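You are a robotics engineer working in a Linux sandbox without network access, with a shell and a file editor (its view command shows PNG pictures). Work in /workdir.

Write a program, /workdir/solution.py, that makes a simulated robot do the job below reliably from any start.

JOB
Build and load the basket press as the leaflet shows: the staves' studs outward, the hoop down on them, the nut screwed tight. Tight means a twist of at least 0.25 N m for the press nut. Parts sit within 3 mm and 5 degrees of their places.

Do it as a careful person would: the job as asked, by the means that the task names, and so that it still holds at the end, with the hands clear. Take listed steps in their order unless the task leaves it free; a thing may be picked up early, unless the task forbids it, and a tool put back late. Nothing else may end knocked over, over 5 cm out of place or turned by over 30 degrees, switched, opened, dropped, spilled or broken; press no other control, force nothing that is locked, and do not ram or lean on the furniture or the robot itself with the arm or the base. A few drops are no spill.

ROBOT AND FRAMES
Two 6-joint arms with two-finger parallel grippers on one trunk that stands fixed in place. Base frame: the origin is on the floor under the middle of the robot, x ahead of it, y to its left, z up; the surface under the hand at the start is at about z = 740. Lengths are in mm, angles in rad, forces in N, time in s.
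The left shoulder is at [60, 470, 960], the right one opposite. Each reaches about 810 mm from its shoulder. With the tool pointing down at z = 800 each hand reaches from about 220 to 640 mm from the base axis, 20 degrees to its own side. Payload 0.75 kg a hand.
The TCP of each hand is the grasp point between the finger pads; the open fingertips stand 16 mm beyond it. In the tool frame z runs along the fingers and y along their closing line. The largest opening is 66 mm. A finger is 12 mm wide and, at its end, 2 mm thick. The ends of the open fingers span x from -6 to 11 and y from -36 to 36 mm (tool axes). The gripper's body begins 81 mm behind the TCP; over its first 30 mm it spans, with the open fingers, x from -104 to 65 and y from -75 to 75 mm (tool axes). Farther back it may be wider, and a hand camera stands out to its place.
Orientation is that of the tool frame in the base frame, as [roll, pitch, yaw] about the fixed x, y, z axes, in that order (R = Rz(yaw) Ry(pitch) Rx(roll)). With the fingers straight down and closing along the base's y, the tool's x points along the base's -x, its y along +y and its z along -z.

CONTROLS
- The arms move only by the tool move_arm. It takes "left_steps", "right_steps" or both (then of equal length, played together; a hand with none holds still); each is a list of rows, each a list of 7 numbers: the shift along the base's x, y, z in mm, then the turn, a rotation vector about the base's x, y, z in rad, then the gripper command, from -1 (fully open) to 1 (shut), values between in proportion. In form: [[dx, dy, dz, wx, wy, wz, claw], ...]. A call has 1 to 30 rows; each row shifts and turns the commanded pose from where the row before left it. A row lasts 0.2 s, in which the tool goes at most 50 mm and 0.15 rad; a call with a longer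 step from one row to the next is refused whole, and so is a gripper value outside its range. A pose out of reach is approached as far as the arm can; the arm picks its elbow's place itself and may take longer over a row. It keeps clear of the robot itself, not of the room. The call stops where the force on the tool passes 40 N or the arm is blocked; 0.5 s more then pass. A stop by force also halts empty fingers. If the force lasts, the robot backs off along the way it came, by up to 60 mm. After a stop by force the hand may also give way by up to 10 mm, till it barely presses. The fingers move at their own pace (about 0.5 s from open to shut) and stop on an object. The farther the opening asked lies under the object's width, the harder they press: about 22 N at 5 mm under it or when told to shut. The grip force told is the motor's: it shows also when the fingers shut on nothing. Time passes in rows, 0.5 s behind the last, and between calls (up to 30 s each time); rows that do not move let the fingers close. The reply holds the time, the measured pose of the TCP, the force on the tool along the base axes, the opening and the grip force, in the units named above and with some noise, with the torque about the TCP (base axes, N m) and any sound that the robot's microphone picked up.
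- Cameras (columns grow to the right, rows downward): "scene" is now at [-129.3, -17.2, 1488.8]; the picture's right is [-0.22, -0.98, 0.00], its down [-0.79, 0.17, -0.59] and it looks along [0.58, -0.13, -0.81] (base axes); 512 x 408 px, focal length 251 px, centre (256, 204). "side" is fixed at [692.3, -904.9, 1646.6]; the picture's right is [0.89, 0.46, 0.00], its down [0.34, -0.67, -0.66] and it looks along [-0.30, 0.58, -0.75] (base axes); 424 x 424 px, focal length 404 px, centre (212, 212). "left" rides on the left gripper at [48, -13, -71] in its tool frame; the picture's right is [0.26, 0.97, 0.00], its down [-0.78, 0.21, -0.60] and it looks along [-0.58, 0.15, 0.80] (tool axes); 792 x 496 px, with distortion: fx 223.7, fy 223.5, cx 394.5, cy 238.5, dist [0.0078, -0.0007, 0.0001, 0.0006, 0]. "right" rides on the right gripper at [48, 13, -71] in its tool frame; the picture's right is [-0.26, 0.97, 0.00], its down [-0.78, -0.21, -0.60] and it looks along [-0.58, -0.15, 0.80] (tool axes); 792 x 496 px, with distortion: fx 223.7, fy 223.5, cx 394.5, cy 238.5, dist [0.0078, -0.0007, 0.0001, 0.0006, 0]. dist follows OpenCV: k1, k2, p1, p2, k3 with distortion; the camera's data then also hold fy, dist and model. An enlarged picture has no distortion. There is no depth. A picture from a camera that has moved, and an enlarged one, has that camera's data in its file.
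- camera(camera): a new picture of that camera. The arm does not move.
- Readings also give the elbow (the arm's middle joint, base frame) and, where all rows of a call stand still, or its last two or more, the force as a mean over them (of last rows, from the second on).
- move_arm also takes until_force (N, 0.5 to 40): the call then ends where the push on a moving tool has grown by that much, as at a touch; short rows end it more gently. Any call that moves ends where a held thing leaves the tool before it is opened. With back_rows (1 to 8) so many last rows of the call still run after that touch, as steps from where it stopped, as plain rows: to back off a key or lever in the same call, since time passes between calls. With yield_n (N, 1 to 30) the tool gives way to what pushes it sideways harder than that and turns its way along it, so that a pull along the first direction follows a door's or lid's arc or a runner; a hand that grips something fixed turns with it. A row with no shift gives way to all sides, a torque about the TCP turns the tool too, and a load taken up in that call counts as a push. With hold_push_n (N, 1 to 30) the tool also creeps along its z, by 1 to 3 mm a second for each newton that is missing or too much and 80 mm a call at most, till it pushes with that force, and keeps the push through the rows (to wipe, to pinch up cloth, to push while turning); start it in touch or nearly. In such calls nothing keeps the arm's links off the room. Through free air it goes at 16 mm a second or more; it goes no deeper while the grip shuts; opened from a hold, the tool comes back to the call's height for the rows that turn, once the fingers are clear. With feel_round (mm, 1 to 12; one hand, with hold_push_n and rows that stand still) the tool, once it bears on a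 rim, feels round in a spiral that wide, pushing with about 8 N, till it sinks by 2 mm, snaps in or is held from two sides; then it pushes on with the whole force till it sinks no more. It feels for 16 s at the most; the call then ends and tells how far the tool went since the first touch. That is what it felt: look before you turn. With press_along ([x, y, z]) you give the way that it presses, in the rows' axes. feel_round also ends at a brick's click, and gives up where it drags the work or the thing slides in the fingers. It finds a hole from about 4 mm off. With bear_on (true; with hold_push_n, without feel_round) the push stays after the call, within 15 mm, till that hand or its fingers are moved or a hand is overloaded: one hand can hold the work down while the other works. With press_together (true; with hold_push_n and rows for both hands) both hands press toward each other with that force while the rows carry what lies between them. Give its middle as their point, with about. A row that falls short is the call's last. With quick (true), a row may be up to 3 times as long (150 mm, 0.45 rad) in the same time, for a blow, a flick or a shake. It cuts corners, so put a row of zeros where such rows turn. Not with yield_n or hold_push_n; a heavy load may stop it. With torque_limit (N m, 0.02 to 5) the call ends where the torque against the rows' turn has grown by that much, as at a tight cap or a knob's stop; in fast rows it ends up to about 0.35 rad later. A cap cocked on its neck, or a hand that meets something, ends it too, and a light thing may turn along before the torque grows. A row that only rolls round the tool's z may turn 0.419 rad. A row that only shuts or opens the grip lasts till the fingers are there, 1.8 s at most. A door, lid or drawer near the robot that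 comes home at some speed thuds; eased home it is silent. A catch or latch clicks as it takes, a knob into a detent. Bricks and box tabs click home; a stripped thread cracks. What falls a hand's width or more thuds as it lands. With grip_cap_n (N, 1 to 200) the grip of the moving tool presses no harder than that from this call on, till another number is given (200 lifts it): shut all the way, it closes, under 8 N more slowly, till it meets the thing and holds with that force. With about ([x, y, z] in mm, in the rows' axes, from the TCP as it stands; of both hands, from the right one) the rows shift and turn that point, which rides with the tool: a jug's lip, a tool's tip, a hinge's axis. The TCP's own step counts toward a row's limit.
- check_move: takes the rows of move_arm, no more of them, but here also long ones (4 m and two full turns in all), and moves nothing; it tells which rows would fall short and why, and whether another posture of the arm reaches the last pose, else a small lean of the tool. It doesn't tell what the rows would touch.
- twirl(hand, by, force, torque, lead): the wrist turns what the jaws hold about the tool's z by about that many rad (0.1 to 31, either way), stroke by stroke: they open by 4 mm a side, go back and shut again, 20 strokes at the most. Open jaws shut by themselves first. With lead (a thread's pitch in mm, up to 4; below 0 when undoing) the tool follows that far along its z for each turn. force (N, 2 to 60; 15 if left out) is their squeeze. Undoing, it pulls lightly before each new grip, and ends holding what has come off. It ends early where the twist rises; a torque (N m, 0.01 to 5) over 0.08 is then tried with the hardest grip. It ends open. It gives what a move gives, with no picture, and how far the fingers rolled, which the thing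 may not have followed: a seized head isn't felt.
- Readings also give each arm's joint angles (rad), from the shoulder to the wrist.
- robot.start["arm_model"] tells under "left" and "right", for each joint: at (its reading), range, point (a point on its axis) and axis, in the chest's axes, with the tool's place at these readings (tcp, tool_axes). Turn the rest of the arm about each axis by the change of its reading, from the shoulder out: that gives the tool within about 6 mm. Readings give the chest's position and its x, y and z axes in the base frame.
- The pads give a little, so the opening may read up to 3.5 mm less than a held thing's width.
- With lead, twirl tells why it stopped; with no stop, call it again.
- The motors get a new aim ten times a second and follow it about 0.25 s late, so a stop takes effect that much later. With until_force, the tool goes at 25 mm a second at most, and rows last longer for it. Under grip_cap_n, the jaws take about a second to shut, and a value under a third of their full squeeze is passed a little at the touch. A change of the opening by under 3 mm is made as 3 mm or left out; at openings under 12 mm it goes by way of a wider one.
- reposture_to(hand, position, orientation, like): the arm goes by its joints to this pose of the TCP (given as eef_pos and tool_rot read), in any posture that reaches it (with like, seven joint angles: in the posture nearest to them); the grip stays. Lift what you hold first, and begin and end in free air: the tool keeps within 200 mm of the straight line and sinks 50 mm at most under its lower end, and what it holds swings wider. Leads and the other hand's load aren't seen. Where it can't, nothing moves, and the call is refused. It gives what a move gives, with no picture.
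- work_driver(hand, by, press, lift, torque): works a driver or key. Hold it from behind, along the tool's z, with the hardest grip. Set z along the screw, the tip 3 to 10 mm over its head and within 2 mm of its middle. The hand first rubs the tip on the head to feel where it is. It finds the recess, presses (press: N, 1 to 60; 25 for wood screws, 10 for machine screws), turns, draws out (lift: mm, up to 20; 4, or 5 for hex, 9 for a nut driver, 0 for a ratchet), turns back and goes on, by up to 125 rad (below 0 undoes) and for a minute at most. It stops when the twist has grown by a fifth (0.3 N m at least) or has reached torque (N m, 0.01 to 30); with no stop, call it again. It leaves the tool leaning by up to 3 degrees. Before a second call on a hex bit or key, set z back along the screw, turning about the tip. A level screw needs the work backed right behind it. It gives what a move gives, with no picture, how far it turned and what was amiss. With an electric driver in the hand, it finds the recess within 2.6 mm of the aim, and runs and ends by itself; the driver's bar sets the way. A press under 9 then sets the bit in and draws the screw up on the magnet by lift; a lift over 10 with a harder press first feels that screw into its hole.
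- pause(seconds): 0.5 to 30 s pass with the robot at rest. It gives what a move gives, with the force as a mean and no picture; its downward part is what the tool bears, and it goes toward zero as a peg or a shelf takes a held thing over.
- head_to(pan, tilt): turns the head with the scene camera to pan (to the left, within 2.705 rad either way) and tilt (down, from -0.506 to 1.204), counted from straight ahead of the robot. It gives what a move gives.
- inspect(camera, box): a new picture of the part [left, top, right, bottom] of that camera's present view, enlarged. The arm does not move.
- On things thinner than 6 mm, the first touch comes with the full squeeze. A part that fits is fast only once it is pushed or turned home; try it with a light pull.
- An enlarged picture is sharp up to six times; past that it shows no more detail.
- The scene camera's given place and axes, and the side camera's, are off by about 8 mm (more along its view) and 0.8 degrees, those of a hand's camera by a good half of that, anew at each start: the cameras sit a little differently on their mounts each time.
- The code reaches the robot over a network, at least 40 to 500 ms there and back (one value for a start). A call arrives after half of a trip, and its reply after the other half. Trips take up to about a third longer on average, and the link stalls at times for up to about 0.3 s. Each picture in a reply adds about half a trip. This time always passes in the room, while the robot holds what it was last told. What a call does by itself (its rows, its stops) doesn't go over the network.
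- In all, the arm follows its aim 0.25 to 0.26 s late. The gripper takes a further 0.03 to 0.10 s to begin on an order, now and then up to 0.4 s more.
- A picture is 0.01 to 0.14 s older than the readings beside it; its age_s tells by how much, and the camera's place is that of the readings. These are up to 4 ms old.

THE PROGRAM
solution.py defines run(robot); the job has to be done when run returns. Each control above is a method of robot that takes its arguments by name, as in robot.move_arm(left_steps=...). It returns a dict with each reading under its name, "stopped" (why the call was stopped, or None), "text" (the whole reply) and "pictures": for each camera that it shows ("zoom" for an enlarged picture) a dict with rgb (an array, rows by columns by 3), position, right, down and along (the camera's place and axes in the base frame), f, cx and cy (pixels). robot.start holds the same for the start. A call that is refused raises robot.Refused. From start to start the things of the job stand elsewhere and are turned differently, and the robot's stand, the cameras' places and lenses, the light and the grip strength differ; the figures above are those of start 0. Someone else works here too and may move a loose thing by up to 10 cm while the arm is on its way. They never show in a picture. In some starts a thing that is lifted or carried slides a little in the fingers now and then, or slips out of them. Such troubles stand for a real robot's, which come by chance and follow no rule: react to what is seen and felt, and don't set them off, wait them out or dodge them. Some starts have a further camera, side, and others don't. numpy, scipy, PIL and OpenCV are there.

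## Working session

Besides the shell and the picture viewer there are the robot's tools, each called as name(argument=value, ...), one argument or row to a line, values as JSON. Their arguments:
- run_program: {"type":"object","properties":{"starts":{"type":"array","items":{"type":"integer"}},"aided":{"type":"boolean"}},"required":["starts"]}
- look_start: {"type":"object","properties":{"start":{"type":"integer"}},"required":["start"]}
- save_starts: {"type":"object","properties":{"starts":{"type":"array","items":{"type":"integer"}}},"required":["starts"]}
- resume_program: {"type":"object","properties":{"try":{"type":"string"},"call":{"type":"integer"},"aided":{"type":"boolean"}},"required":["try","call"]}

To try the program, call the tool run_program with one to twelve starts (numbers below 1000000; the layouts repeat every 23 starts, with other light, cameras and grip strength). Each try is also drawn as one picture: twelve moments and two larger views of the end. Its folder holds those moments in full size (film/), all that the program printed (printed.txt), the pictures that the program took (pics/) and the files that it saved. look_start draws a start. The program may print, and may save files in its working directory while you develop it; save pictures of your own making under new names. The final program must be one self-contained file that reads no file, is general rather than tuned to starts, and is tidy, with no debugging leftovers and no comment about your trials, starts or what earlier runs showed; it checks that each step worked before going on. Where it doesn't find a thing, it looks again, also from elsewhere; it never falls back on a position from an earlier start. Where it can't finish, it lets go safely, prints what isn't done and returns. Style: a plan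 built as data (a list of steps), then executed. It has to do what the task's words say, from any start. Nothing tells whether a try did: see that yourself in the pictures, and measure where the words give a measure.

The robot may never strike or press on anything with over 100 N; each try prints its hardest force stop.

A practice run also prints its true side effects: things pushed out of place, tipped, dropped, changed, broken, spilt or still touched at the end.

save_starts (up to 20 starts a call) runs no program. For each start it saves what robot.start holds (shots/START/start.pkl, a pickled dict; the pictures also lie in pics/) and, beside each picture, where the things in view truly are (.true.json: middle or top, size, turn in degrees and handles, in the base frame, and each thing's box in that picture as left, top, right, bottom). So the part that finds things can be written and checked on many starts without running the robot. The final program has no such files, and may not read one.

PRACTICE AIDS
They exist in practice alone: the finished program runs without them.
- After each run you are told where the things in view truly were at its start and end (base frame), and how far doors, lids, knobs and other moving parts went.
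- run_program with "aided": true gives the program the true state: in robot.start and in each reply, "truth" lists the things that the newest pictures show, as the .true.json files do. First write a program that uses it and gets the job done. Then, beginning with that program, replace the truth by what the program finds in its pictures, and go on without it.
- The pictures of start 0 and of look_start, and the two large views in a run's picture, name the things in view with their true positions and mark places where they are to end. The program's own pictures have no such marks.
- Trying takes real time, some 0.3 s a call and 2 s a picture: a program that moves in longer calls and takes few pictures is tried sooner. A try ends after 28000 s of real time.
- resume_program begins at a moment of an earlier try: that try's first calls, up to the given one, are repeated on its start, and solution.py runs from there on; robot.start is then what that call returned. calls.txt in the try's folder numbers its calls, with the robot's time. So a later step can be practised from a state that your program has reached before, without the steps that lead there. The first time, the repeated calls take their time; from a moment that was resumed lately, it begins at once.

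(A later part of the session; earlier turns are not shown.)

```bash
cd /workdir && cat src/1_geo.py src/2_parts.py
```

```text
"""Build and load the basket press with two arms, guided by edge models of its parts."""
from collections import namedtuple
from copy import copy
from functools import lru_cache
from itertools import product

import cv2
import numpy as np
from scipy.optimize import least_squares
from scipy.spatial import ConvexHull
from scipy.spatial.transform import Rotation

cv2.setNumThreads(1)
PI = np.pi


# ---------------------------------------------------------------- poses (4 x 4, mm and rad)

def pose(rot=np.eye(3), at=(0, 0, 0)):
    rot, at = np.asarray(rot), np.asarray(at)
    m = np.zeros(np.broadcast_shapes(rot.shape[:-2], at.shape[:-1]) + (4, 4))
    m[..., :3, :3], m[..., :3, 3], m[..., 3, 3] = rot, at, 1
    return m


def shift(x=0.0, y=0.0, z=0.0):
    return pose(at=np.stack(np.broadcast_arrays(x, y, z), -1))


def turn(axis, angle):
    i, j = {"x": (1, 2), "y": (2, 0), "z": (0, 1)}[axis]
    m = np.zeros(np.shape(angle) + (4, 4)) + np.eye(4)
    m[..., i, i] = m[..., j, j] = np.cos(angle)
    m[..., j, i], m[..., i, j] = np.sin(angle), -np.sin(angle)
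    return m


def inv(m):
    back = np.swapaxes(m[..., :3, :3], -1, -2)
    return pose(back, -(back @ m[..., :3, 3:])[..., 0])


def carry(m, points):
    moved = np.asarray(points, float) @ np.swapaxes(m[..., :3, :3], -1, -2)
    return moved + (m[:3, 3] if m.ndim == 2 else m[..., None, :3, 3])


def twist(six):
    """The pose that shifts by the first three numbers and turns by the last three."""
    six = np.array(six, float)
    return pose(Rotation.from_rotvec(six[..., 3:]).as_matrix(), six[..., :3])


def untwist(m):
    return np.concatenate([m[..., :3, 3], Rotation.from_matrix(m[..., :3, :3]).as_rotvec()], -1)


def length(v):
    return np.linalg.norm(v, axis=-1)


def unit(v):
    return v / np.maximum(length(v), 1e-9)[..., None]


# ---------------------------------------------------------------- solid models

def prism(outline, *heights):
    return np.array([(x, y, z) for x, y in outline for z in heights], float)


def cuboid(x0, x1, y0, y1, z0, z1):
    return prism([(x0, y0), (x1, y0), (x1, y1), (x0, y1)], z0, z1)


def lathe(*profile, sides=24):
    """The convex solid through circles of the given (radius, height)."""
    a = (np.arange(sides) + 0.5) * 2 * PI / sides
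    return np.vstack([prism(r * np.c_[np.cos(a), np.sin(a)], z) for r, z in profile])


def around(solid, count):
    return [carry(turn("z", 2 * PI * k / count), solid) for k in range(count)]


def ring(*profile, sides):
    """A many-sided ring with a convex section of (apothem, height) points."""
    return around([(r, s * r * np.tan(PI / sides), z) for r, z in profile for s in (-1, 1)], sides)


def wall(inner, outer, z0, z1, sides):
    return ring((inner, z0), (outer, z0), (outer, z1), (inner, z1), sides=sides)


def mirrored(solid):
    return [np.array(solid, float), np.array(solid) * (-1.0, 1, 1)]


class Bulk:
    """A union of convex solids."""

    def __init__(self, solids):
        self.solids = list(solids)
        planes = [np.unique(ConvexHull(solid).equations.round(6), axis=0) for solid in self.solids]
        self.planes = np.vstack(planes)
        self.first = np.cumsum([0] + [len(p) for p in planes[:-1]])
        self.corners = np.vstack(self.solids)
        self.low, self.high = self.corners.min(0), self.corners.max(0)
        self.middle = (self.low + self.high) / 2
        self.radius = length(self.corners - self.middle).max()

    def distance(self, points):
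        """A lower bound of each point's distance, negative inside."""
        heights = self.planes[:, :3] @ points.T + self.planes[:, 3:]
        return np.maximum.reduceat(heights, self.first).min(0) if len(points) else np.zeros(0)

    def hides(self, eye, points, grow=-0.15):
        """Which of the points this bulk, grown by some mm, hides from the eye."""
        rays = points - eye
        near = length(np.cross(rays, self.middle - eye)) < (self.radius + 5) * length(rays)
        hidden = np.zeros(len(points), bool)
        if near.any():
            height = (self.planes[:, :3] @ eye + self.planes[:, 3] - grow)[:, None]
            slope = self.planes[:, :3] @ rays[near].T + 1e-12
            cut = -height / slope
            enter = np.maximum.reduceat(np.where(slope < 0, cut, 0), self.first)
            leave = np.minimum.reduceat(np.where(slope > 0, cut, 1), self.first)
            hidden[near] = (enter < np.minimum(leave, 1)).any(0)
        return hidden


class Shape(Bulk):
    """A bulk with points along the edges that a camera can see, and a plainer bulk to keep clear of."""

    def __init__(self, solids, step=2.0, plain=None):
        super().__init__(solids)
        self.bulk = Bulk(plain) if plain else self
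        rng, rows = np.random.default_rng(0), []
        volumes = np.array([ConvexHull(solid).volume for solid in self.solids])
        self.inside = np.array([rng.dirichlet(np.full(len(self.solids[k]), 0.5)) @ self.solids[k]
                                for k in rng.choice(len(volumes), 60, p=volumes / volumes.sum())])
        for solid in self.solids:
            hull = ConvexHull(solid)
            for i, k in np.ndindex(hull.neighbors.shape):
                j = hull.neighbors[i, k]
                n1, n2 = hull.equations[[i, j], :3]
                if j > i and n1 @ n2 < 0.9999:
                    a, b = solid[np.delete(hull.simplices[i], k)]
                    count = max(1, round(length(b - a) / step))
                    rows += [(a + (b - a) * (s + 0.5) / count, unit(b - a), n1, n2) for s in range(count)]
        points, along, n1, n2 = np.array(rows).transpose(1, 0, 2)
        filled = np.mean([self.distance(points + 0.3 * (np.cos(a) * n1 + np.sin(a) * np.cross(along, n1))) < 0
                          for a in (np.arange(72) + 0.5) * PI / 36], axis=0)
        crease = np.abs(filled - 0.5) > 0.06
        keep = (filled < 0.9) & (crease | ((filled < 0.49) & ((n1 * n2).sum(1) > 0.8)))
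        self.points, self.along, self.n1, self.n2, self.crease = (a[keep] for a in (points, along, n1, n2, crease))

    def edges(self, eye):
        """The numbers of the edge points that are in sight of the eye."""
        rays = eye - self.points
        outline = (self.n1 * rays).sum(1) * (self.n2 * rays).sum(1) < 0
        index = np.flatnonzero(self.crease | outline)
        return index[~self.hides(eye, self.points[index])]


# ---------------------------------------------------------------- the things of the job

BENCH = 740.0                             # the bench top, in the base frame
FLOOR, RING, SPINDLE = 50.0, 66.0, 188.5  # the press's floor, its ring of slots, its spindle's tip
LEAFLET_LEAN = 0.4


def press_shape():
    gusset = prism([(51.6, 18.4), (62.3, 18.4), (62.3, 25.8), (51.6, 21.37)], FLOOR, RING)
    gusset = np.vstack([gusset, carry(turn("z", PI / 4), gusset * (1, -1, 1))])
    feet = around(cuboid(80.5, 117.3, -11.9, 11.9, 0, 6.5), 3)
    return Shape(wall(48.7, 51.6, FLOOR, RING, 8) + wall(62.3, 66.8, FLOOR, RING, 8) + around(gusset, 8)
                 + ring((86.8, FLOOR), (93.2, FLOOR), (95.8, 64), (90.5, 64), sides=40) + feet
                 + [lathe((93.48, FLOOR), (60, 38), sides=40), cuboid(-5.6, 5.6, -48.7, 48.7, FLOOR, 61.5),
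                    lathe((6.95, FLOOR), (6.95, 98.7)), lathe((7.1, 98.7), (7.1, SPINDLE - 2), (5.1, SPINDLE))],
                 3, feet + [lathe((60, 0), (97, 45), (97, RING), sides=16), cuboid(-118, -90, -7, 7, 38, 56),
                            lathe((7.3, RING), (7.3, SPINDLE), sides=12)])


def rack_shape():
    xs = [-115] + [55 * k + s for k in (-1.5, -0.5, 0.5, 1.5) for s in (-19, 19)] + [115]
    bars = [cuboid(-115, 115, a, b, 0, 23.7) for a, b in ((-55, -36), (-24, 24), (36, 55))]
    posts = [cuboid(a, b, y - 6, y + 6, 0, 23.7) for a, b in zip(xs[::2], xs[1::2]) for y in (-30, 30)]
    return Shape(bars + posts, 3, [cuboid(-115, 115, -55, 55, 0, 24)])


SHAPES = {
    "press": press_shape(),
    "rack": rack_shape(),
    "leaflet": Shape([np.vstack([cuboid(0, 200, -216, 216, 0, 1), cuboid(110, 125, -216, 216, 280, 281)])], 8),
    "parcel": Shape([np.vstack(mirrored(prism([(45.5, -18), (45.5, -7.5), (19.6, 18.4)], 0.4, 79)))]),
    "stave": Shape([np.vstack(mirrored([(17.85, y, z) for y, z in
                                        ((-4.9, 0), (4.9, 0), (4.9, 98.5), (2, 104), (-4.9, 104))])),
                    cuboid(-6.8, 6.8, 4.9, 9.8, 67.7, 73.6)]),
    "hoop": Shape(wall(63, 66.1, 0, 15.6, 8) + mirrored(cuboid(66.1, 91.8, -3, 3, 0, 15.6)), 3),
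    "board": Shape(mirrored(prism([(8.4, -24.9), (50.4, -24.9), (50.4, -4.8), (20.8, 24.8), (8.4, 24.8)], 0, 11.8))
                   + [cuboid(-8.4, 8.4, -17.3, 24.8, 0, 11.8), cuboid(-6.7, 6.7, -9.4, 18, 11.8, 26.3)]),
    "block": Shape([cuboid(-12.9, 12.9, -33.8, 33.8, 0, 25.6)]),
    "nut": Shape([lathe((28.1, 0), (28.1, 3.7), sides=32), lathe((13.1, 3.7), (13.1, 24))]
                 + wall(7.1, 13, 24, 25.9, 24) + mirrored(cuboid(11.2, 29.5, -2.9, 2.9, 10.4, 30.8))),
}

# How the two log tints (red over blue, green over both) of each thing differ from the bench's.
TINTS = {"press": (-0.4, 0.5), "rack": (-0.55, 0.0), "parcel": (0.24, 0.09),
         "stave": (0.38, 0.11), "hoop": (0.3, -0.45), "board": (0.2, 0.07), "block": (0.05, -0.13), "nut": (0.5, 0.3)}

DOWN = turn("y", PI)                      # the tool with its fingers straight down
PAD = np.array([4.0, 0.0, 9.0])           # the middle of the finger pads, in the tool frame

Grasp = namedtuple("Grasp", "pose width gap cost seating")  # seating: a further cost for work in the press
Kind = namedtuple("Kind", "grasps rests seats twins entries gate slack play")


def pinches(point, heading, width, gap, leans, cost=0.0, seating=0.0):
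    """Grasps with the pads at a point of a part: both ways round, leaning about the closing line."""
    return [Grasp(shift(*point) @ turn("z", heading + flip) @ DOWN @ turn("y", np.radians(lean)) @ shift(*-PAD),
                  width, gap, cost, seating) for flip in (0, PI) for lean in leans]


LEANS = range(-75, 76, 15)
SAME, HALF_TURN = np.eye(4), turn("z", PI)


def telltale(kind, count, turns):
    """The last solids of a shape, the rest of it, and turns of the part that only those solids tell apart."""
    solids = SHAPES[kind].solids
    return Shape(solids[-count:], 1.5), Bulk(solids[:-count]), np.array(turns)


TELLTALES = {"stave": telltale("stave", 1, [end @ side for end in (SAME, shift(z=104) @ DOWN) for side in (SAME, HALF_TURN)]),
             "hoop": telltale("hoop", 2, turn("z", np.arange(4) * PI / 4)),
             "nut": telltale("nut", 2, turn("z", np.arange(18) * PI / 18))}

HUB_GRASP = pinches((0, 0, 16), 0, 26, 7, [0])[0]
PITCH, NUT_HOME, TIGHT = 2.0, FLOOR + 118, 0.45   # the thread's pitch, the blocks' top, the twist aimed at (N m)

# grasps: in the part's frame. rests: how it can lie on the bench. seats: its places in the press's frame.
# twins: turns that make no difference there. entries: where it may hover before it goes in, from its seat.
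# gate: the height over its seat at which it gets narrow. slack: how well it has to be centred there.
# play: how far off it may seem when it is down.
KINDS = {
    "parcel": Kind(
        grasps=[g for x in (-15, 0, 15) for g in pinches((x, 0, 71), 0, 36.4, 5, LEANS, 0.3 * (x != 0))
                + pinches((x, 0, 76), 0, 36.4, 4, LEANS, 1.2)],
        rests=[SAME], seats=[turn("z", side * PI / 2) @ shift(0, 27.5, FLOOR) for side in (1, -1)],
        twins=[SAME], entries=[(0, 16, 34), (0, 6, 100)], gate=16, slack=1.0, play=1.4),
    "stave": Kind(
        grasps=pinches((0, 0, 92), 0, 10, 7, LEANS) + pinches((0, 0, 91), PI / 2, 36, 5, LEANS, 2.5, 4)
        + [g for x in (-10, 10) for g in pinches((x, 0, 94), 0, 10, 7, (-68, -52, 52, 68), 0.6)]
        + [g for y, z in product((-5, 5), (30, 55, 85))
           for g in pinches((0, y, z), PI / 2, 36, 5, range(-150, 151, 12), 3, 5)],
        rests=[SAME, shift(0, 52, 4.9) @ turn("x", PI / 2), shift(0, -52, 4.9) @ turn("x", 0.072 - PI / 2)],
        seats=[turn("z", k * PI / 4) @ shift(0, 57, FLOOR) for k in range(8)],
        twins=[SAME], entries=[(0, 18, 36), (0, 0, 40), (0, 0, 120)], gate=16, slack=0.7, play=3.5),
    "hoop": Kind(
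        grasps=[g for x in (-77, 77) for g in pinches((x, 0, 9.5), 0, 6, 6, LEANS)]
        + [g for a in np.arange(8) * PI / 4 if abs(np.cos(a)) < 0.9
           for g in pinches((64.5 * np.cos(a), 64.5 * np.sin(a), 9.5), a + PI / 2, 3, 6, LEANS, 1.0)],
        rests=[SAME], seats=[turn("z", PI / 2) @ shift(z=FLOOR + 73.8)],
        twins=[SAME, HALF_TURN], entries=[(0, 0, 52), (0, 0, 80)], gate=29, slack=1.2, play=4.5),
    "board": Kind(
        grasps=pinches((0, 5, 21), PI / 2, 13.4, 6, LEANS),
        rests=[SAME], seats=[turn("z", side * PI / 2) @ shift(0, 25.5, FLOOR + 80) for side in (1, -1)],
        twins=[SAME], entries=[(0, 14, 42), (0, 0, 75)], gate=24, slack=0.8, play=3.0),
    "block": Kind(
        grasps=[g for y in (-21, 21) for g in pinches((0, y, 24), PI / 2, 26, 4, LEANS, 0.2)]
        + pinches((0, 0, 16), PI / 2, 26, 6, LEANS),
        rests=[SAME], seats=[shift(0, side * 21.3, FLOOR + 92) @ turn("z", PI / 2) for side in (1, -1)],
        twins=[SAME, HALF_TURN], entries=[(12, 0, 32), (-12, 0, 32), (0, 0, 62)], gate=14.5, slack=0.9, play=1.4),
    "nut": Kind(
        grasps=[g for a in (-0.45, 0, 0.45) for g in pinches((0, 0, 16), a, 26, 6, LEANS, 2 * abs(a))]
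        + [g for x in (-22, 22) for g in pinches((x, 0, 23), 0, 6, 6, LEANS, 2.0)],
        rests=[SAME], seats=[shift(z=SPINDLE - 9)],
        twins=[turn("z", k * PI / 6) for k in range(12)], entries=[(0, 0, 28)], gate=9, slack=0.7, play=2.0),
}
```

```bash
cd /workdir && cat src/3_views.py src/4_find.py
```

```text
# ---------------------------------------------------------------- pictures, and models fitted to their edges

Fit = namedtuple("Fit", "motion share count covariance")


class View:
    """A picture with its pinhole camera; colours are kept as log brightness and two log tints."""

    def __init__(self, rgb, f, centre, camera, screens=()):
        self.rgb, self.f, self.centre, self.camera = rgb, f, np.array(centre, float), camera
        self.screens = list(screens)
        r, g, b = np.log(rgb.astype(np.float32) + 14).transpose(2, 0, 1)
        self.colour = np.dstack([(r + g + b) / 3, r - b, 2 * g - r - b])
        self.size = np.array(rgb.shape[1::-1])

    def reduced(self, times):
        rgb = cv2.resize(self.rgb, None, fx=1 / times, fy=1 / times, interpolation=cv2.INTER_AREA)
        return View(rgb, self.f / times, (self.centre + 0.5) / times - 0.5, self.camera, self.screens)

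    def pixels(self, points):
        """The pixels of points that are given in the camera's frame."""
        return self.f * points[..., :2] / np.maximum(points[..., 2:], 1) + self.centre

    def project(self, points):
        return self.pixels(carry(inv(self.camera), points))

    def shows(self, pixels, margin=3):
        return ((pixels > margin) & (pixels < self.size - 1 - margin)).all(-1)

    def rays(self, pixels):
        flat = (np.asarray(pixels) - self.centre) / self.f
        return np.concatenate([flat, np.ones_like(flat[..., :1])], -1) @ self.camera[:3, :3].T

    def ground(self, pixels, height):
        """Where the pixels' rays meet a level plane."""
        rays, eye = self.rays(pixels), self.camera[:3, 3]
        return eye + rays * (height - eye[2]) / np.minimum(rays[..., 2:], -1e-3)

    def clear(self, points, screens=()):
        """Which of the points (base frame) no screen hides; a screen is (bulk, pose, margin)."""
        seen = np.ones(len(points), bool)
        for bulk, where, grow in [*self.screens, *screens]:
            local = inv(where)
            seen[seen] = ~bulk.hides(carry(local, self.camera[:3, 3]), carry(local, points[seen]), grow)
        return seen


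def sample(image, pixels):
    pixels = np.asarray(pixels, np.float32)
    return cv2.remap(image, pixels[..., 0], pixels[..., 1], cv2.INTER_LINEAR, borderMode=cv2.BORDER_REPLICATE)


def sight(view, shape, where, screens=(), most=300):
    """Edge points of a shape that a view shows: base frame, pixels, and normals in the picture."""
    index = shape.edges(carry(inv(where), view.camera[:3, 3]))
    local = inv(view.camera) @ where
    points = carry(local, shape.points[index])
    index = index[view.shows(view.pixels(points)) & (points[:, 2] > 10)]
    index = index[view.clear(carry(where, shape.points[index]), screens)]
    points = carry(local, shape.points[index])
    pixels = view.pixels(points)
    along = view.pixels(points + 0.1 * shape.along[index] @ local[:3, :3].T) - pixels
    weight = np.minimum(1, length(along) * points[:, 2] / (0.06 * view.f))
    keep = np.random.default_rng(0).random(len(index)) < weight * most / max(weight.sum(), 1)
    return carry(where, shape.points[index[keep]]), pixels[keep], unit(along[keep])[:, ::-1] * (1, -1)


def crossings(view, pixels, normals, span):
    """The edges that cross each normal: their offsets (px) and strengths (0 to 1), strongest first."""
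    steps = np.arange(-span - 4, span + 5)[None, :, None]
    along = normals[:, None, ::-1] * (1, -1)
    lines = pixels[:, None] + steps * normals[:, None]
    left, middle, right = (sum(sample(view.colour, lines + (side + k) * along) for k in (-1, 0, 1)) / 3
                           for side in (-3, 0, 3))
    kernel = np.array([[-0.1, -0.45, -0.75, 0, 0.75, 0.45, 0.1]], np.float32) / 1.3
    across = length(cv2.filter2D((left + middle + right) / 3, -1, kernel))
    askew = length(cv2.blur(left - right, (3, 1)))
    a, b, c = across[:, 3:-5], across[:, 4:-4], across[:, 5:-3]
    clean = np.maximum(b - 0.6 * askew[:, 4:-4], 0)
    strength = np.where((b > a) & (b >= c), clean ** 2 / (clean ** 2 + 0.09 ** 2), 0)
    offset = np.arange(-span, span + 1) + np.clip(0.5 * (c - a) / np.maximum(2 * b - a - c, 1e-6), -0.5, 0.5)
    best = np.argsort(-strength, axis=1)[:, :2 + span // 3]
    return np.take_along_axis(offset, best, 1), np.take_along_axis(strength, best, 1)


def levers(view, frame, points, normals):
    """How far points (base frame) move along their picture normals for a small twist of the frame."""
    p = carry(inv(view.camera), points)
    pull = np.c_[normals, -(normals * p[:, :2]).sum(1) / p[:, 2]] * view.f / p[:, 2:]
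    pull = pull @ view.camera[:3, :3].T @ frame[:3, :3]
    return np.c_[pull, np.cross(carry(inv(frame), points), pull)]


def consensus(lever, offset, strength, mean, starts, width):
    """The change of unknowns (each of spread 1 about its mean) that lays most points on edges."""
    rng = np.random.default_rng(1)
    values, axes = np.linalg.eigh(lever.T @ lever / len(lever))
    size = np.minimum(1.0, 1.2 * width / np.sqrt(np.maximum(values, 1e-9)))
    z = (rng.normal(size=(starts, len(mean))) * size * rng.uniform(0.3, 1, (starts, 1))) @ axes.T
    z[0] = 0
    trust = min(1.0, 80 / len(lever))
    for sigma in np.geomspace(width, 1.0, 7):
        miss = offset - (z @ lever.T)[..., None]
        weight = strength * np.exp(-0.5 * (miss / sigma) ** 2)
        weight *= trust / sigma ** 2 / (0.25 + weight.sum(2, keepdims=True))
        normal = (lever.T * weight.sum(2)[:, None]) @ lever + np.eye(len(mean))
        z = np.linalg.solve(normal, ((weight * offset).sum(2) @ lever + mean)[..., None])[..., 0]
    miss = offset - (z @ lever.T)[..., None]
    hits = (strength * np.exp(-0.5 * (miss / 1.3) ** 2)).max(2)
    best = np.argmax(hits.sum(1) * trust - 0.25 * ((z - mean) ** 2).sum(1))
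    return z[best], hits[best].mean(), np.linalg.inv(normal[best])


def outlines(view, bodies, screens=()):
    """What sight gives, for several bodies (shape, pose) that may hide each other."""
    parts = [sight(view, shape, where, [(s, w, 0.0) for j, (s, w) in enumerate(bodies) if j != k] + list(screens),
                   400 if shape is SHAPES["press"] else 250) for k, (shape, where) in enumerate(bodies)]
    return [np.concatenate(column) for column in zip(*parts)]


def align(views, bodies, frame, spread, screens=(), spans=(10, 4), starts=60, start=np.eye(4)):
    """Move bodies as one, about a frame and within a spread, till their edges lie on those of the views."""
    spread = np.array(spread, float)
    total = untwist(inv(frame) @ start @ frame)
    for span in spans:
        motion = frame @ twist(total) @ inv(frame)
        found = []
        for view in views:
            points, pixels, normals = outlines(view, [(s, motion @ w) for s, w in bodies], screens)
            if len(points) >= 12:
                found.append((levers(view, motion @ frame, points, normals), *crossings(view, pixels, normals, span)))
        if not found:
            return Fit(motion, 0.0, 0, np.diag(spread ** 2))
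        lever, offset, strength = (np.concatenate(column) for column in zip(*found))
        step, share, covariance = consensus(lever * spread, offset, strength, -total / spread, starts, span / 3)
        total = untwist(twist(total) @ twist(step * spread))
        starts = max(6, starts // 4)
    return Fit(frame @ twist(total) @ inv(frame), share, len(lever), covariance * np.outer(spread, spread))


def edge_maps(view, blur):
    """For eight directions, how clearly an edge crosses each pixel."""
    smooth = cv2.GaussianBlur(view.colour, (0, 0), 0.8)
    gx, gy = (cv2.Sobel(smooth, -1, *d, scale=0.25) for d in ((1, 0), (0, 1)))
    xx, xy, yy = (cv2.GaussianBlur((a * b).sum(2), (0, 0), 0.8) for a, b in ((gx, gx), (gx, gy), (gy, gy)))
    power = np.hypot(xx - yy, 2 * xy) + 1e-9
    level = power / (power + 0.08 ** 2)
    maps = []
    for a in np.arange(8) * PI / 4:
        agree = ((xx - yy) * np.float32(np.cos(a)) + 2 * xy * np.float32(np.sin(a))) / power
        crest = level * np.maximum(agree, 0) ** 2
        maps.append(cv2.GaussianBlur(crest - 0.7 * cv2.blur(crest, (15, 15)), (0, 0), blur))
    return np.array(maps)


def direction(normals):
    return np.round(np.arctan2(normals[..., 1], normals[..., 0]) * 8 / PI).astype(int) % 8


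def hunt(view, bodies, frame, spread, screens=(), tries=4):
    """Like align, for bodies that may lie far from where they are expected in the picture."""
    ray = carry(inv(view.camera), frame[:3, 3])
    small = view.reduced(max(1, round(view.f / ray[2] / 1.3)))
    _, pixels, normals = outlines(small, bodies, screens)
    if len(pixels) < 12:
        return Fit(np.eye(4), 0.0, 0, np.diag(np.square(spread)))
    reach = int(min(120, 3 * max(spread[:3]) * small.f / ray[2] + 4))
    maps = np.pad(edge_maps(small, 1.2), ((0, 0), (reach, reach), (reach, reach)))
    score = sum(maps[k, v:v + 2 * reach + 1, u:u + 2 * reach + 1]
                for (u, v), k in zip(pixels.round().astype(int), direction(normals)))
    peaks = np.argwhere(score >= cv2.dilate(score, np.ones((7, 7))))
    fits = []
    for v, u in peaks[np.argsort(-score[tuple(peaks.T)])[:tries]] - reach:
        moved = unit(ray + np.array([u, v, 0]) * ray[2] / small.f) * length(ray)
        fits.append(align([small], bodies, frame, spread, screens, (8, 4), 60,
                          shift(*view.camera[:3, :3] @ (moved - ray))))
    best = max(fits, key=lambda fit: fit.share * min(1, fit.count / len(pixels)))
    return align([view], bodies, frame, spread, screens, (8, 4), 30, best.motion)


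# ---------------------------------------------------------------- finding things on the bench

CELL = 2.5                                         # the grid on which things are sought
LYING = (3, 3, 2.5, 0.005, 0.005, 0.12)            # how far from a place on the grid a thing may lie
Find = namedtuple("Find", "score kind where")


class Thing:
    def __init__(self, kind, where):
        self.kind, self.shape, self.where = kind, SHAPES[kind], where
        self.seat, self.moves, self.failed = None, 0, set()

    def body(self):
        return self.shape, self.where

    def corners(self):
        return carry(self.where, self.shape.corners)

    def frame(self):
        return pose(at=carry(self.where, self.shape.middle))


class Evidence:
    """For each place over the bench, how well the views agree that an edge runs there."""

    def __init__(self, views, bodies, middle):
        self.sharp, self.views = views, [view.reduced(2) for view in views]
        self.maps = [edge_maps(view, 1.0) for view in self.views]
        self.screens, self.levels, self.layers = [(shape.bulk, where, 2) for shape, where in bodies], {}, {}
        self.grid = np.dstack(np.mgrid[150:825:CELL, -615:615:CELL]).astype(np.float32) + np.float32((0, middle))
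        self.coarse = self.grid[3::6, 3::6].reshape(-1, 2)
        wood = prism(np.mgrid[200:620:12, -620:320:12].reshape(2, -1).T, BENCH)
        self.wood = [np.median(np.vstack([self.tints(view, wood), (0.4, 0)]), 0) for view in self.views]

    def tints(self, view, points):
        """The tints at those of the points that a view shows."""
        pixels = view.project(points)
        return sample(view.colour, pixels[None])[0, view.shows(pixels) & view.clear(points, self.screens), 1:]

    def fine(self, values):
        return values.reshape(len(self.grid) // 6, -1).repeat(6, 0).repeat(6, 1)

    def level(self, height):
        """For each view, the grid's pixels at a height and whether they are in sight."""
        if height not in self.levels:
            self.levels[height] = []
            points = np.dstack([self.grid, np.full(self.grid.shape[:2], height, np.float32)])
            for view in self.views:
                pixels = view.project(points).round().astype(np.int32)
                seen = view.shows(pixels, 1) & self.fine(view.clear(prism(self.coarse, height), self.screens))
                self.levels[height].append((seen * (pixels[..., 1] * view.size[0] + pixels[..., 0]), seen))
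        return self.levels[height]

    def layer(self, height, along):
        if (height, along) not in self.layers:
            total, count = np.zeros((2, *self.grid.shape[:2]), np.float32)
            points = prism(self.coarse, height)
            for view, maps, (pixels, seen) in zip(self.views, self.maps, self.level(height)):
                way = view.project(points + along) - view.project(points)
                total += seen * maps.ravel()[pixels + maps[0].size * self.fine(direction(way[:, ::-1] * (1, -1)))]
                count += seen
            self.layers[height, along] = np.pad(total / (count + 0.7), 100)
        return self.layers[height, along]

    def peaks(self, shape, rest, count):
        """The likeliest poses of a shape that lies on the bench in a given way."""
        eyes = carry(inv(rest), 500 * lathe((0.7, 1), sides=8))
        seen = np.bincount(np.concatenate([shape.edges(eye) for eye in eyes]), minlength=len(shape.points))
        index = np.searchsorted(np.cumsum(seen), np.linspace(1, seen.sum(), 90))
        rows, columns = self.grid.shape[:2]
        best, best_yaw = np.zeros((2, rows, columns), np.float32)
        reach = length(carry(rest, shape.corners)[:, :2]).max()
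        for yaw in np.linspace(0, 2 * PI, 4 * round(max(9, reach / 5)), endpoint=False):
            placed, score = turn("z", yaw) @ rest, np.zeros_like(best)
            for point, along in zip(carry(placed, shape.points[index]), shape.along[index] @ placed[:3, :3].T):
                step = 4 if abs(along[2]) < 0.3 else 20
                height = step * round(point[2] / step)
                i, j = 100 + np.round((point + along * (height - point[2]) * along[2])[:2] / CELL).astype(int)
                score += self.layer(BENCH + height, bearing(along))[i:i + rows, j:j + columns]
            best_yaw[score > best] = yaw
            best = np.maximum(best, score)
        cells = np.argwhere((best >= cv2.dilate(best, np.ones((9, 9)))) & (best > 0))
        return [shift(*self.grid[i, j], BENCH) @ turn("z", best_yaw[i, j]) @ rest
                for i, j in cells[np.argsort(-best[tuple(cells.T)])[:count]]]

    def weigh(self, kind, where):
        """Fit a thing from about its pose, and score it by its edges and its tint."""
        shape, tint = SHAPES[kind], np.array(TINTS[kind])
        fit = align(self.sharp, [(shape, where)], pose(at=carry(where, shape.middle)), LYING, self.screens, (6, 3), 20)
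        where, scale = fit.motion @ where, tint * (1, 6)
        seen = np.vstack([self.tints(view, carry(where, shape.inside)) - wood for view, wood in zip(self.views, self.wood)])
        tinted = (seen @ scale > 0.4 * tint @ scale).sum() / (len(seen) + 1)
        return Find(fit.share * fit.count / (fit.count + 25) * min(1, 0.25 + tinted), kind, where)

    def seek(self, kind, rests, count):
        """Scored poses of a kind of thing, the best first."""
        finds = [self.weigh(kind, where) for rest in rests for where in self.peaks(SHAPES[kind], rest, count)]
        return sorted(finds, key=lambda find: -find.score)

    def leaflet(self):
        """The pose at which the leaflet's lower outline has most paper inside it and least outside."""
        view, sheet = self.views[0], turn("y", LEAFLET_LEAN)
        shade = np.median(view.colour[..., 0])
        paper = np.clip((self.wood[0][0] - view.colour[..., 1]) / 0.2, 0, 1) * (view.colour[..., 0] > shade - 0.2)
        paper = cv2.GaussianBlur(paper.astype(np.float32), (0, 0), 2.5)
        inner, outer = (carry(sheet, [(0, y, gap) for y in range(-200, 201, 25)]
                              + [(0, side * (212.5 - gap), z) for side in (-1, 1) for z in range(12, 110, 12)])
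                        for gap in (10, -10))
        places, best = pose(at=prism(self.grid[::2, ::2].reshape(-1, 2), BENCH)), Find(0, "leaflet", SAME)
        for yaw in np.arange(-0.6, 0.6, 0.03):
            poses = places @ turn("z", yaw)
            score = sum(sign * sample(paper, view.project(carry(poses, points)).reshape(len(self.grid) // 2, -1, 2))
                        for sign, points in ((1, inner), (-1, outer))).reshape(len(poses), -1).mean(1)
            if score.max() > best.score:
                best = Find(score.max(), "leaflet", poses[np.argmax(score)])
        return best


def bearing(along):
    """One of a few directions that is near to that of an edge."""
    level = abs(along[2]) < 0.3
    heading = np.round(np.arctan2(along[1], along[0]) * 8 / PI) % 8 * PI / 8
    return ((np.cos(heading), np.sin(heading), 0) if level
            else tuple(np.round(2.4 * along * np.sign(along[2])) + 0.0))


def overlap(a, b):
    """Whether two bodies (shape, pose) reach well into each other."""
    return any(first.bulk.distance(carry(inv(here) @ there, (second.points - second.middle) * 0.85 + second.middle)
                                   ).min() < -1 for (first, here), (second, there) in ((a, b), (b, a)))


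def facing(views, thing, screens, doubt=0):
    """A thing's pose, turned if the views show its stud, lugs or wings elsewhere by more than some doubt."""
    if thing.kind not in TELLTALES:
        return thing.where
    feature, remainder, turns = TELLTALES[thing.kind]
    poses = [where for where in thing.where @ turns if where[2, 2] * thing.where[2, 2] > -0.5]
    evidence = doubt * np.eye(len(poses))[0]
    for (k, where), view in product(enumerate(poses), views):
        _, pixels, normals = sight(view, feature, where, [(remainder, where, -0.15), *screens])
        if len(pixels):
            offset, strength = crossings(view, pixels, normals, 3)
            evidence[k] += ((strength * np.exp(-0.5 * (offset / 1.3) ** 2)).max(1) - 0.3).sum()
    return poses[np.argmax(evidence)]


def registered(view, bodies):
    """A view with its camera moved by the little that lays known bodies on their edges."""
    fit = align([view], [body for body in bodies if body[0] is not SHAPES["leaflet"]], view.camera,
                (2, 2, 2, 0.003, 0.003, 0.003), spans=(8, 4), starts=24)
    moved = copy(view)
    moved.camera = inv(fit.motion) @ view.camera if fit.share > 0.4 else view.camera
    return moved


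def inventory(views, known, wanted, middle):
    """Loose things in the views, on either side of a y and beside the known bodies; wanted is a list of their kinds."""
    found, missing = [], list(wanted)
    for least, rests in ((0.55, 1), (0.5, 9), (0.38, 9)):
        bodies = known + [(SHAPES[find.kind], find.where) for find in found]
        views = [registered(view, bodies) for view in views]
        evidence = Evidence(views, bodies, middle)
        finds = [find for kind in set(missing)
                 for find in evidence.seek(kind, KINDS[kind].rests[:rests], missing.count(kind) + 4)]
        for find in sorted(finds, key=lambda find: -find.score):
            body = (SHAPES[find.kind], find.where)
            if find.score > least and find.kind in missing and not any(overlap(body, other) for other in bodies):
                found.append(find)
                bodies.append(body)
                missing.remove(find.kind)
        if not missing:
            break
    things = [Thing(find.kind, find.where) for find in found]
    views = [registered(view, bodies) for view in views]
    for thing in things:
        screens = [(*other.body(), 1.5) for other in things if other is not thing]
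        screens += [(shape.bulk, where, 2) for shape, where in known]
        for _ in range(2):
            thing.where = align(views, [thing.body()], thing.frame(), LYING, screens, (4, 3), 20).motion @ thing.where
            thing.where = facing(views, thing, screens)
    return things, missing
```

```bash
cd /workdir && cat src/5_arms.py src/6_rig.py
```

```text
# ---------------------------------------------------------------- the robot's cameras and arms

WIDEST = 66.0
JOINT_LOW = np.array([-2.0, -1.6, 0.42, -2.2, 0.2, -3.0])
JOINT_HIGH = np.array([2.0, 1.19, 2.9, 2.2, 2.12, 3.0])
DECK = Bulk([cuboid(-240, 177, -608, 608, 770, 835)])
FINGER = Bulk([[(x, y, z) for x0, x1, y0, y1, z in ((-0.5, 10, 0, 2.2, 16), (-17, 21, 5.8, 26.5, -38))
                for x in (x0, x1) for y in (y0, y1)], cuboid(-23, 25, 6, 26.5, -82, -38)])
PALM = Bulk([cuboid(-36, 32, -75, 75, -112, -81), cuboid(-112, -55, -23, 23, -140, -92),
             cuboid(-60, 30, -28, 28, -228, -112)])
FOREARM = Bulk([cuboid(-32, 32, -48, 48, 140, 325), cuboid(-25, 25, -32, 32, -25, 140)])
UPPER_ARM = Bulk([cuboid(-22, 22, -40, 40, 0, 240), cuboid(-25, 85, -52, 52, 240, 330)])
SKIN = np.array([(x, y, z) for z in (16, 10, 3, -5, -13, -21, -29, -38, -48, -58, -70)
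                 for x in np.linspace(np.interp(-z, (-16, 58), (-0.5, -23)), np.interp(-z, (-16, 50), (10, 24)), 5)
                 for y in (np.interp(-z, (-16, 58), (0, 7)), np.interp(-z, (-16, 38), (2.2, 26.5)))])
HAND_BALLS = np.array([(x, y, -97, 17) for x in (-20, 16) for y in range(-60, 61, 15)]
                      + [(-82, 0, -116, 31), (-48, 0, -122, 18), (40, 0, -95, 14)]
                      + [(0, 0, z, 33) for z in (-130, -155, -180, -205)])
ARM_BALLS = np.array([(0, 0, z, 50 if z > 140 else 35) for z in range(20, 301, 28)])


def fingers(tool, opening, margin):
    return [(FINGER, tool @ np.diag([1.0, side, 1, 1]) @ shift(y=opening / 2), margin) for side in (1, -1)]


def camera_pose(picture):
    u, _, vt = np.linalg.svd(np.array([picture[key] for key in ("right", "down", "along")]).T)
    return pose(u @ vt, picture["position"])


class Camera:
    """A camera whose told place is off by errors that are estimated from pictures."""

    spread = np.array([8, 8, 12, 0.014, 0.014, 0.014])

    def __init__(self, name, start):
        self.name, picture = name, start["pictures"][name]
        self.told = camera_pose(picture)
        self.size = np.array(picture["rgb"].shape[1::-1])
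        self.f, self.centre = picture["f"], np.array([picture["cx"], picture["cy"]])
        self.error = np.zeros(len(self.spread))

    def place(self, told, error):
        return told @ twist(error)

    def box(self, points, margin):
        """The part of the picture that shows the points with a margin in mm."""
        local = carry(inv(self.place(self.told, self.error)), points)
        depth = np.maximum(local[:, 2:], 20)
        low, high = (self.f * (local[:, :2] + side * margin) / depth + self.centre for side in (-1, 1))
        return np.clip(low.min(0), 0, self.size), np.clip(high.max(0), 0, self.size)


class Arm(Camera):
    """An arm with its hand camera. Its errors: base twist, joint offsets, sag, and the camera's mount."""

    spread = np.array([5, 5, 4, 0.003, 0.003, 0.003] + [0.03] * 6 + [0.006] * 3 + [3, 3, 3, 0.007, 0.007, 0.007])

    def __init__(self, name, start):
        super().__init__(name, start)
        self.side = 1 if name == "left" else -1
        self.shoulder = shift(60, 470 * self.side, 960)
        self.mount = np.eye(4)
        self.read(start)
        self.mount = inv(self.told) @ camera_pose(start["pictures"][name])
        self.read(start)
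        self.lags = np.array([(3, 15, 12, 2, 1, 2), (-3, -9, 7, -2, -8, -2)]) / 1000
        self.aim, self.opening, self.load = self.q - self.lags.mean(0), WIDEST, None
        self.home = shift(260, 400 if name == "left" else -520, 1120) @ DOWN

    def read(self, reply):
        tool = pose(Rotation.from_euler("xyz", reply[self.name + "_tool_rot"]).as_matrix(),
                    reply[self.name + "_eef_pos"])
        self.q, self.told = self.unfold(tool), tool @ self.mount
        self.width, self.force = reply[self.name + "_gripper_width"], np.array(reply[self.name + "_ft_force"])
        self.torque = reply[self.name + "_ft_torque"][2]

    def chain(self, q):
        """The frames of upper arm, forearm and tool for joint angles, without errors."""
        q = np.moveaxis(q, -1, 0)
        upper = self.shoulder @ turn("z", q[0]) @ turn("y", q[1])
        fore = upper @ shift(59.55, 0, 300) @ turn("y", q[2]) @ turn("z", q[3])
        return upper, fore, fore @ shift(z=300) @ turn("y", q[4]) @ turn("z", q[5]) @ shift(z=199.8)

    def unfold(self, tool):
        """The joint angles for tool poses, without errors; the elbow is straight if they are too far."""
        wrist = tool[..., :3, 3] - 199.8 * tool[..., :3, 2] - self.shoulder[:3, 3]
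        upper, crank = np.hypot(59.55, 300), np.arctan2(59.55, 300)
        bend = np.arccos(np.clip((length(wrist) ** 2 - upper ** 2 - 300 ** 2) / (600 * upper), -1, 1))
        q1 = np.arctan2(wrist[..., 1], wrist[..., 0])
        q2 = (np.arctan2(length(wrist[..., :2]), wrist[..., 2]) - crank
              - np.arctan2(300 * np.sin(bend), upper + 300 * np.cos(bend)))
        rest = inv(turn("z", q1) @ turn("y", q2 + bend + crank)) @ tool
        return np.stack([q1, q2, bend + crank, np.arctan2(rest[..., 1, 2], rest[..., 0, 2]),
                         np.arccos(np.clip(rest[..., 2, 2], -1, 1)),
                         np.arctan2(rest[..., 2, 1], -rest[..., 2, 0])], -1)

    @staticmethod
    def offsets(q, error):
        """How far the joints truly stand from their readings."""
        fore = np.sin(q[..., 1] + q[..., 2])
        sag = np.zeros(q.shape)
        sag[..., 1] = error[12] * (np.sin(q[..., 1] + 0.2) + 0.6 * fore)
        sag[..., 2] = error[13] * fore
        sag[..., 4] = error[14] * np.sin(q[..., 1] + q[..., 2] + q[..., 4])
        return error[6:12] + sag

    def links(self, q, error=None):
        error = self.error if error is None else error
        base = self.shoulder @ twist(error[:6]) @ inv(self.shoulder)
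        return [base @ frame for frame in self.chain(q + self.offsets(q, error))]

    def tool(self, q=None):
        """Where the tool truly is at these readings, or now."""
        return self.links(self.q if q is None else q)[2]

    def solve(self, tool):
        """The readings at which the tool truly has these poses."""
        q = self.unfold(self.shoulder @ inv(self.shoulder @ twist(self.error[:6])) @ tool)
        return q - self.offsets(q - self.error[6:12], self.error)

    def lens(self):
        """The hand camera's true pose in the tool frame."""
        return twist(self.error[15:]) @ self.mount

    def place(self, told, error):
        return self.links(self.unfold(told @ inv(self.mount)), error)[2] @ twist(error[15:]) @ self.mount

    def screens(self, margin):
        """The parts of this arm, as things that hide what lies behind them."""
        upper, fore, tool = self.links(self.q)
        return fingers(tool, self.width, margin) + [(PALM, tool, margin), (FOREARM, fore, margin + 5),
                                                    (UPPER_ARM, upper, margin + 5)]

    def balls(self, q, opening):
        """Balls that stand for the hand and forearm: their middles for each row of readings, and radii."""
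        _, fore, tool = self.links(q)
        skin = SKIN + (0, opening / 2, 0)
        hand = np.vstack([HAND_BALLS, (*carry(self.lens(), (0, 0, -8)), 15)])
        middles = [carry(tool, skin), carry(tool, skin * (1, -1, 1)), carry(tool, hand[:, :3]),
                   carry(fore, ARM_BALLS[:, :3])]
        return np.concatenate(middles, 1), np.r_[np.zeros(2 * len(SKIN)), hand[:, 3], ARM_BALLS[:, 3]]

    def aim_for(self, q):
        """The aim that should bring the readings to q, given each joint's lag when falling and rising."""
        way = q - self.q
        lag = np.where(way > 0, self.lags[1], self.lags[0])
        share = np.clip(np.abs(way) / 0.003, 0, 1)
        return q - share * lag - (1 - share) * (self.q - self.aim)

    def learn(self, way):
        """Note the lags after a move through free air; way is how far each joint went last."""
        for lags, moved in zip(self.lags, (way < -0.005, way > 0.005)):
            lags[moved] += 0.6 * (self.q - self.aim - lags)[moved]


def within_reach(q):
    """How far (rad) the joints are from their limits; negative if they are past them."""
    return np.minimum(q - JOINT_LOW, JOINT_HIGH - q).min(-1)


Sighting = namedtuple("Sighting", "camera told mark seen weights")


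class Calibration:
    """Estimates the cameras' and arms' errors, and where the fixed things are, from sightings of those."""

    def __init__(self, cameras):
        self.cameras, self.marks, self.sightings = cameras, {}, []

    def add(self, camera, told, view, mark, fit):
        seen = inv(view.camera) @ fit.motion @ self.marks[mark]
        lever = np.array([untwist(inv(seen) @ twist(step) @ seen) for step in np.diag([0.4] * 3 + [0.0015] * 3)])
        covariance = 2 * fit.covariance + lever.T @ lever + np.diag([0.1] * 3 + [0.002] * 3) ** 2
        self.sightings.append(Sighting(camera, told, mark, seen, np.linalg.inv(np.linalg.cholesky(covariance))))

    def adjust(self):
        spread = np.concatenate([camera.spread for camera in self.cameras] + [(200, 200, 1)] * len(self.marks))
        cuts = np.cumsum([len(camera.spread) for camera in self.cameras])
        groups = [[np.array(column) for column in zip(*[(s.told, list(self.marks).index(s.mark), inv(s.seen), s.weights)
                                                        for s in self.sightings if s.camera is camera])]
                  for camera in self.cameras]

        def unpack(x):
            *errors, moves = np.split(x * spread, cuts)
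            dx, dy, spin = moves.reshape(-1, 3).T
            return errors, np.array(list(self.marks.values())) @ shift(dx, dy) @ turn("z", spin)

        def misses(x):
            errors, marks = unpack(x)
            found = [x]
            for camera, error, group in zip(self.cameras, errors, groups):
                if group:
                    told, mark, unseen, weights = group
                    found.append((weights @ untwist(unseen @ inv(camera.place(told, error)) @ marks[mark])[..., None]))
            return np.concatenate(found, axis=None)

        first = np.concatenate([camera.error for camera in self.cameras] + [np.zeros(3 * len(self.marks))]) / spread
        best = least_squares(misses, first, loss="soft_l1", f_scale=1.5, ftol=1e-4, max_nfev=25)
        errors, marks = unpack(best.x)
        for camera, error in zip(self.cameras, errors):
            camera.error = error
        self.marks = dict(zip(self.marks, marks))
        self.residual = best.fun[len(spread):].reshape(-1, 6)


class Trouble(Exception):
    """A step did not go as planned."""


class Rig:
    """The robot: its moves, in calibrated terms, and its pictures."""

    def __init__(self, robot):
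        self.robot = robot
        self.scene = Camera("scene", robot.start)
        self.right, self.left = self.arms = [Arm(name, robot.start) for name in ("right", "left")]
        self.calibration = Calibration([self.scene, *self.arms])

    def play(self, arm, aims, opening=None, **options):
        """Send a list of joint aims as rows; tells why the arm was stopped, if it was."""
        arm.opening = arm.opening if opening is None else min(opening, WIDEST)
        tools = arm.chain(np.array([arm.aim, *aims]))[2]
        rows = np.c_[np.diff(tools[:, :3, 3], axis=0), untwist(tools[1:] @ inv(tools[:-1]))[:, 3:],
                     np.full(len(aims), 1 - 2 * arm.opening / WIDEST)]
        for first in range(0, len(rows), 30):
            reply = self.robot.move_arm(**{arm.name + "_steps": rows[first:first + 30].tolist()}, **options)
            arm.read(reply)
            if reply["stopped"]:
                arm.aim = arm.q
                return reply["stopped"]
        arm.aim = aims[-1]
        return None

    def sweep(self, arm, stops, opening=None):
        """Go by the joints through a list of readings, easing into each."""
        aims, before = [arm.aim], arm.q
        for q in stops:
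            goal = q - np.where(q > before, arm.lags[1], arm.lags[0])
            tools = arm.chain(np.linspace(aims[-1], goal, 9))[2]
            steps = untwist(inv(tools[:-1]) @ tools[1:])
            count = int(12 * max(length(steps[:, :3]).max() / 42, length(steps[:, 3:]).max() / 0.135)) + 2
            ease = np.arange(1, count + 1)[:, None] / count
            aims += list(aims[-1] + (goal - aims[-1]) * ease ** 2 * (3 - 2 * ease))
            way, before = q - before, q
        stopped = self.play(arm, aims[1:] + aims[-1:], opening)
        if stopped:
            raise Trouble(f"the {arm.name} arm was stopped on its way: {stopped}")
        arm.aim = np.clip(arm.aim, arm.q - 0.03, arm.q + 0.03)
        arm.learn(way)

    def glide(self, arm, tool, step=8.0, free=True, opening=None, **options):
        """Move the tool in a straight line; free tells that it is to touch nothing."""
        start, before = arm.tool(), arm.q
        whole = untwist(inv(start) @ tool)
        count = int(max(length(whole[:3]) / step, length(whole[3:]) / (0.012 * step))) + 1
        path = arm.solve(start @ twist(whole * np.arange(1, count + 1)[:, None] / count))
        aims = path + arm.aim_for(path[-1]) - path[-1]
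        stopped = self.play(arm, [*aims, aims[-1]], opening, **options)
        if free and not stopped:
            arm.learn(path[-1] - before)
        return stopped

    def settle(self, arm, tool, point, sideways, upright=2.0, step=8.0):
        """Bring a point of the tool to within some mm of where it is in that pose; tells if it got there."""
        for left in range(5, -1, -1):
            miss = carry(arm.tool(), point) - carry(tool, point)
            if length(miss[:2]) < sideways and abs(miss[2]) < upright:
                return True
            if left:
                self.glide(arm, tool, step)
        return False

    def grip(self, arm, opening, rows=1):
        """Move only the fingers, over so many rows."""
        for part in np.linspace(arm.opening, opening, rows + 1)[1:]:
            self.play(arm, [arm.aim], part)

    def shoot(self, camera, low, high):
        """An enlarged picture of a box in a camera's view."""
        zoom = np.clip((camera.size / np.maximum(high - low, 1)).min(), 1, 6)
        half = camera.size / zoom / 2
        middle = np.clip((low + high) / 2, half, camera.size - half)
        box = np.r_[middle - half, middle + half].round().astype(int).tolist()
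        picture = self.robot.inspect(camera=camera.name, box=box)["pictures"]["zoom"]
        camera.told = camera_pose(picture)
        screens = [(DECK, SAME, 3)]
        for arm in self.arms:
            screens += arm.screens(1.5)[:2] if arm is camera else arm.screens(6)
        return View(picture["rgb"], picture["f"], (picture["cx"] - 0.5, picture["cy"] - 0.5),
                    camera.place(camera.told, camera.error), screens)

    def look(self, camera, points, margin=12):
        return self.shoot(camera, *camera.box(points, margin))

    def mosaic(self, camera, low, zoom, columns, rows):
        """A view that is joined from enlarged tiles."""
        tile = camera.size / zoom
        tiles = [[self.shoot(camera, low + tile * (i, j), low + tile * (i + 1, j + 1)) for i in range(columns)]
                 for j in range(rows)]
        first = tiles[0][0]
        return View(np.vstack([np.hstack([view.rgb for view in row]) for row in tiles]),
                    first.f, first.centre, first.camera, first.screens)

    def panorama(self):
        """The whole bench as the head camera sees it."""
        low, high = self.scene.box(cuboid(170, 800, -850, 520, BENCH, BENCH + 110), 0)
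        tile = self.scene.size / 4
        counts = np.ceil((high - low) / tile).astype(int)
        low = np.clip((low + high - counts * tile) / 2, 0, self.scene.size - counts * tile).round()
        return self.mosaic(self.scene, low, 4, *counts)
```

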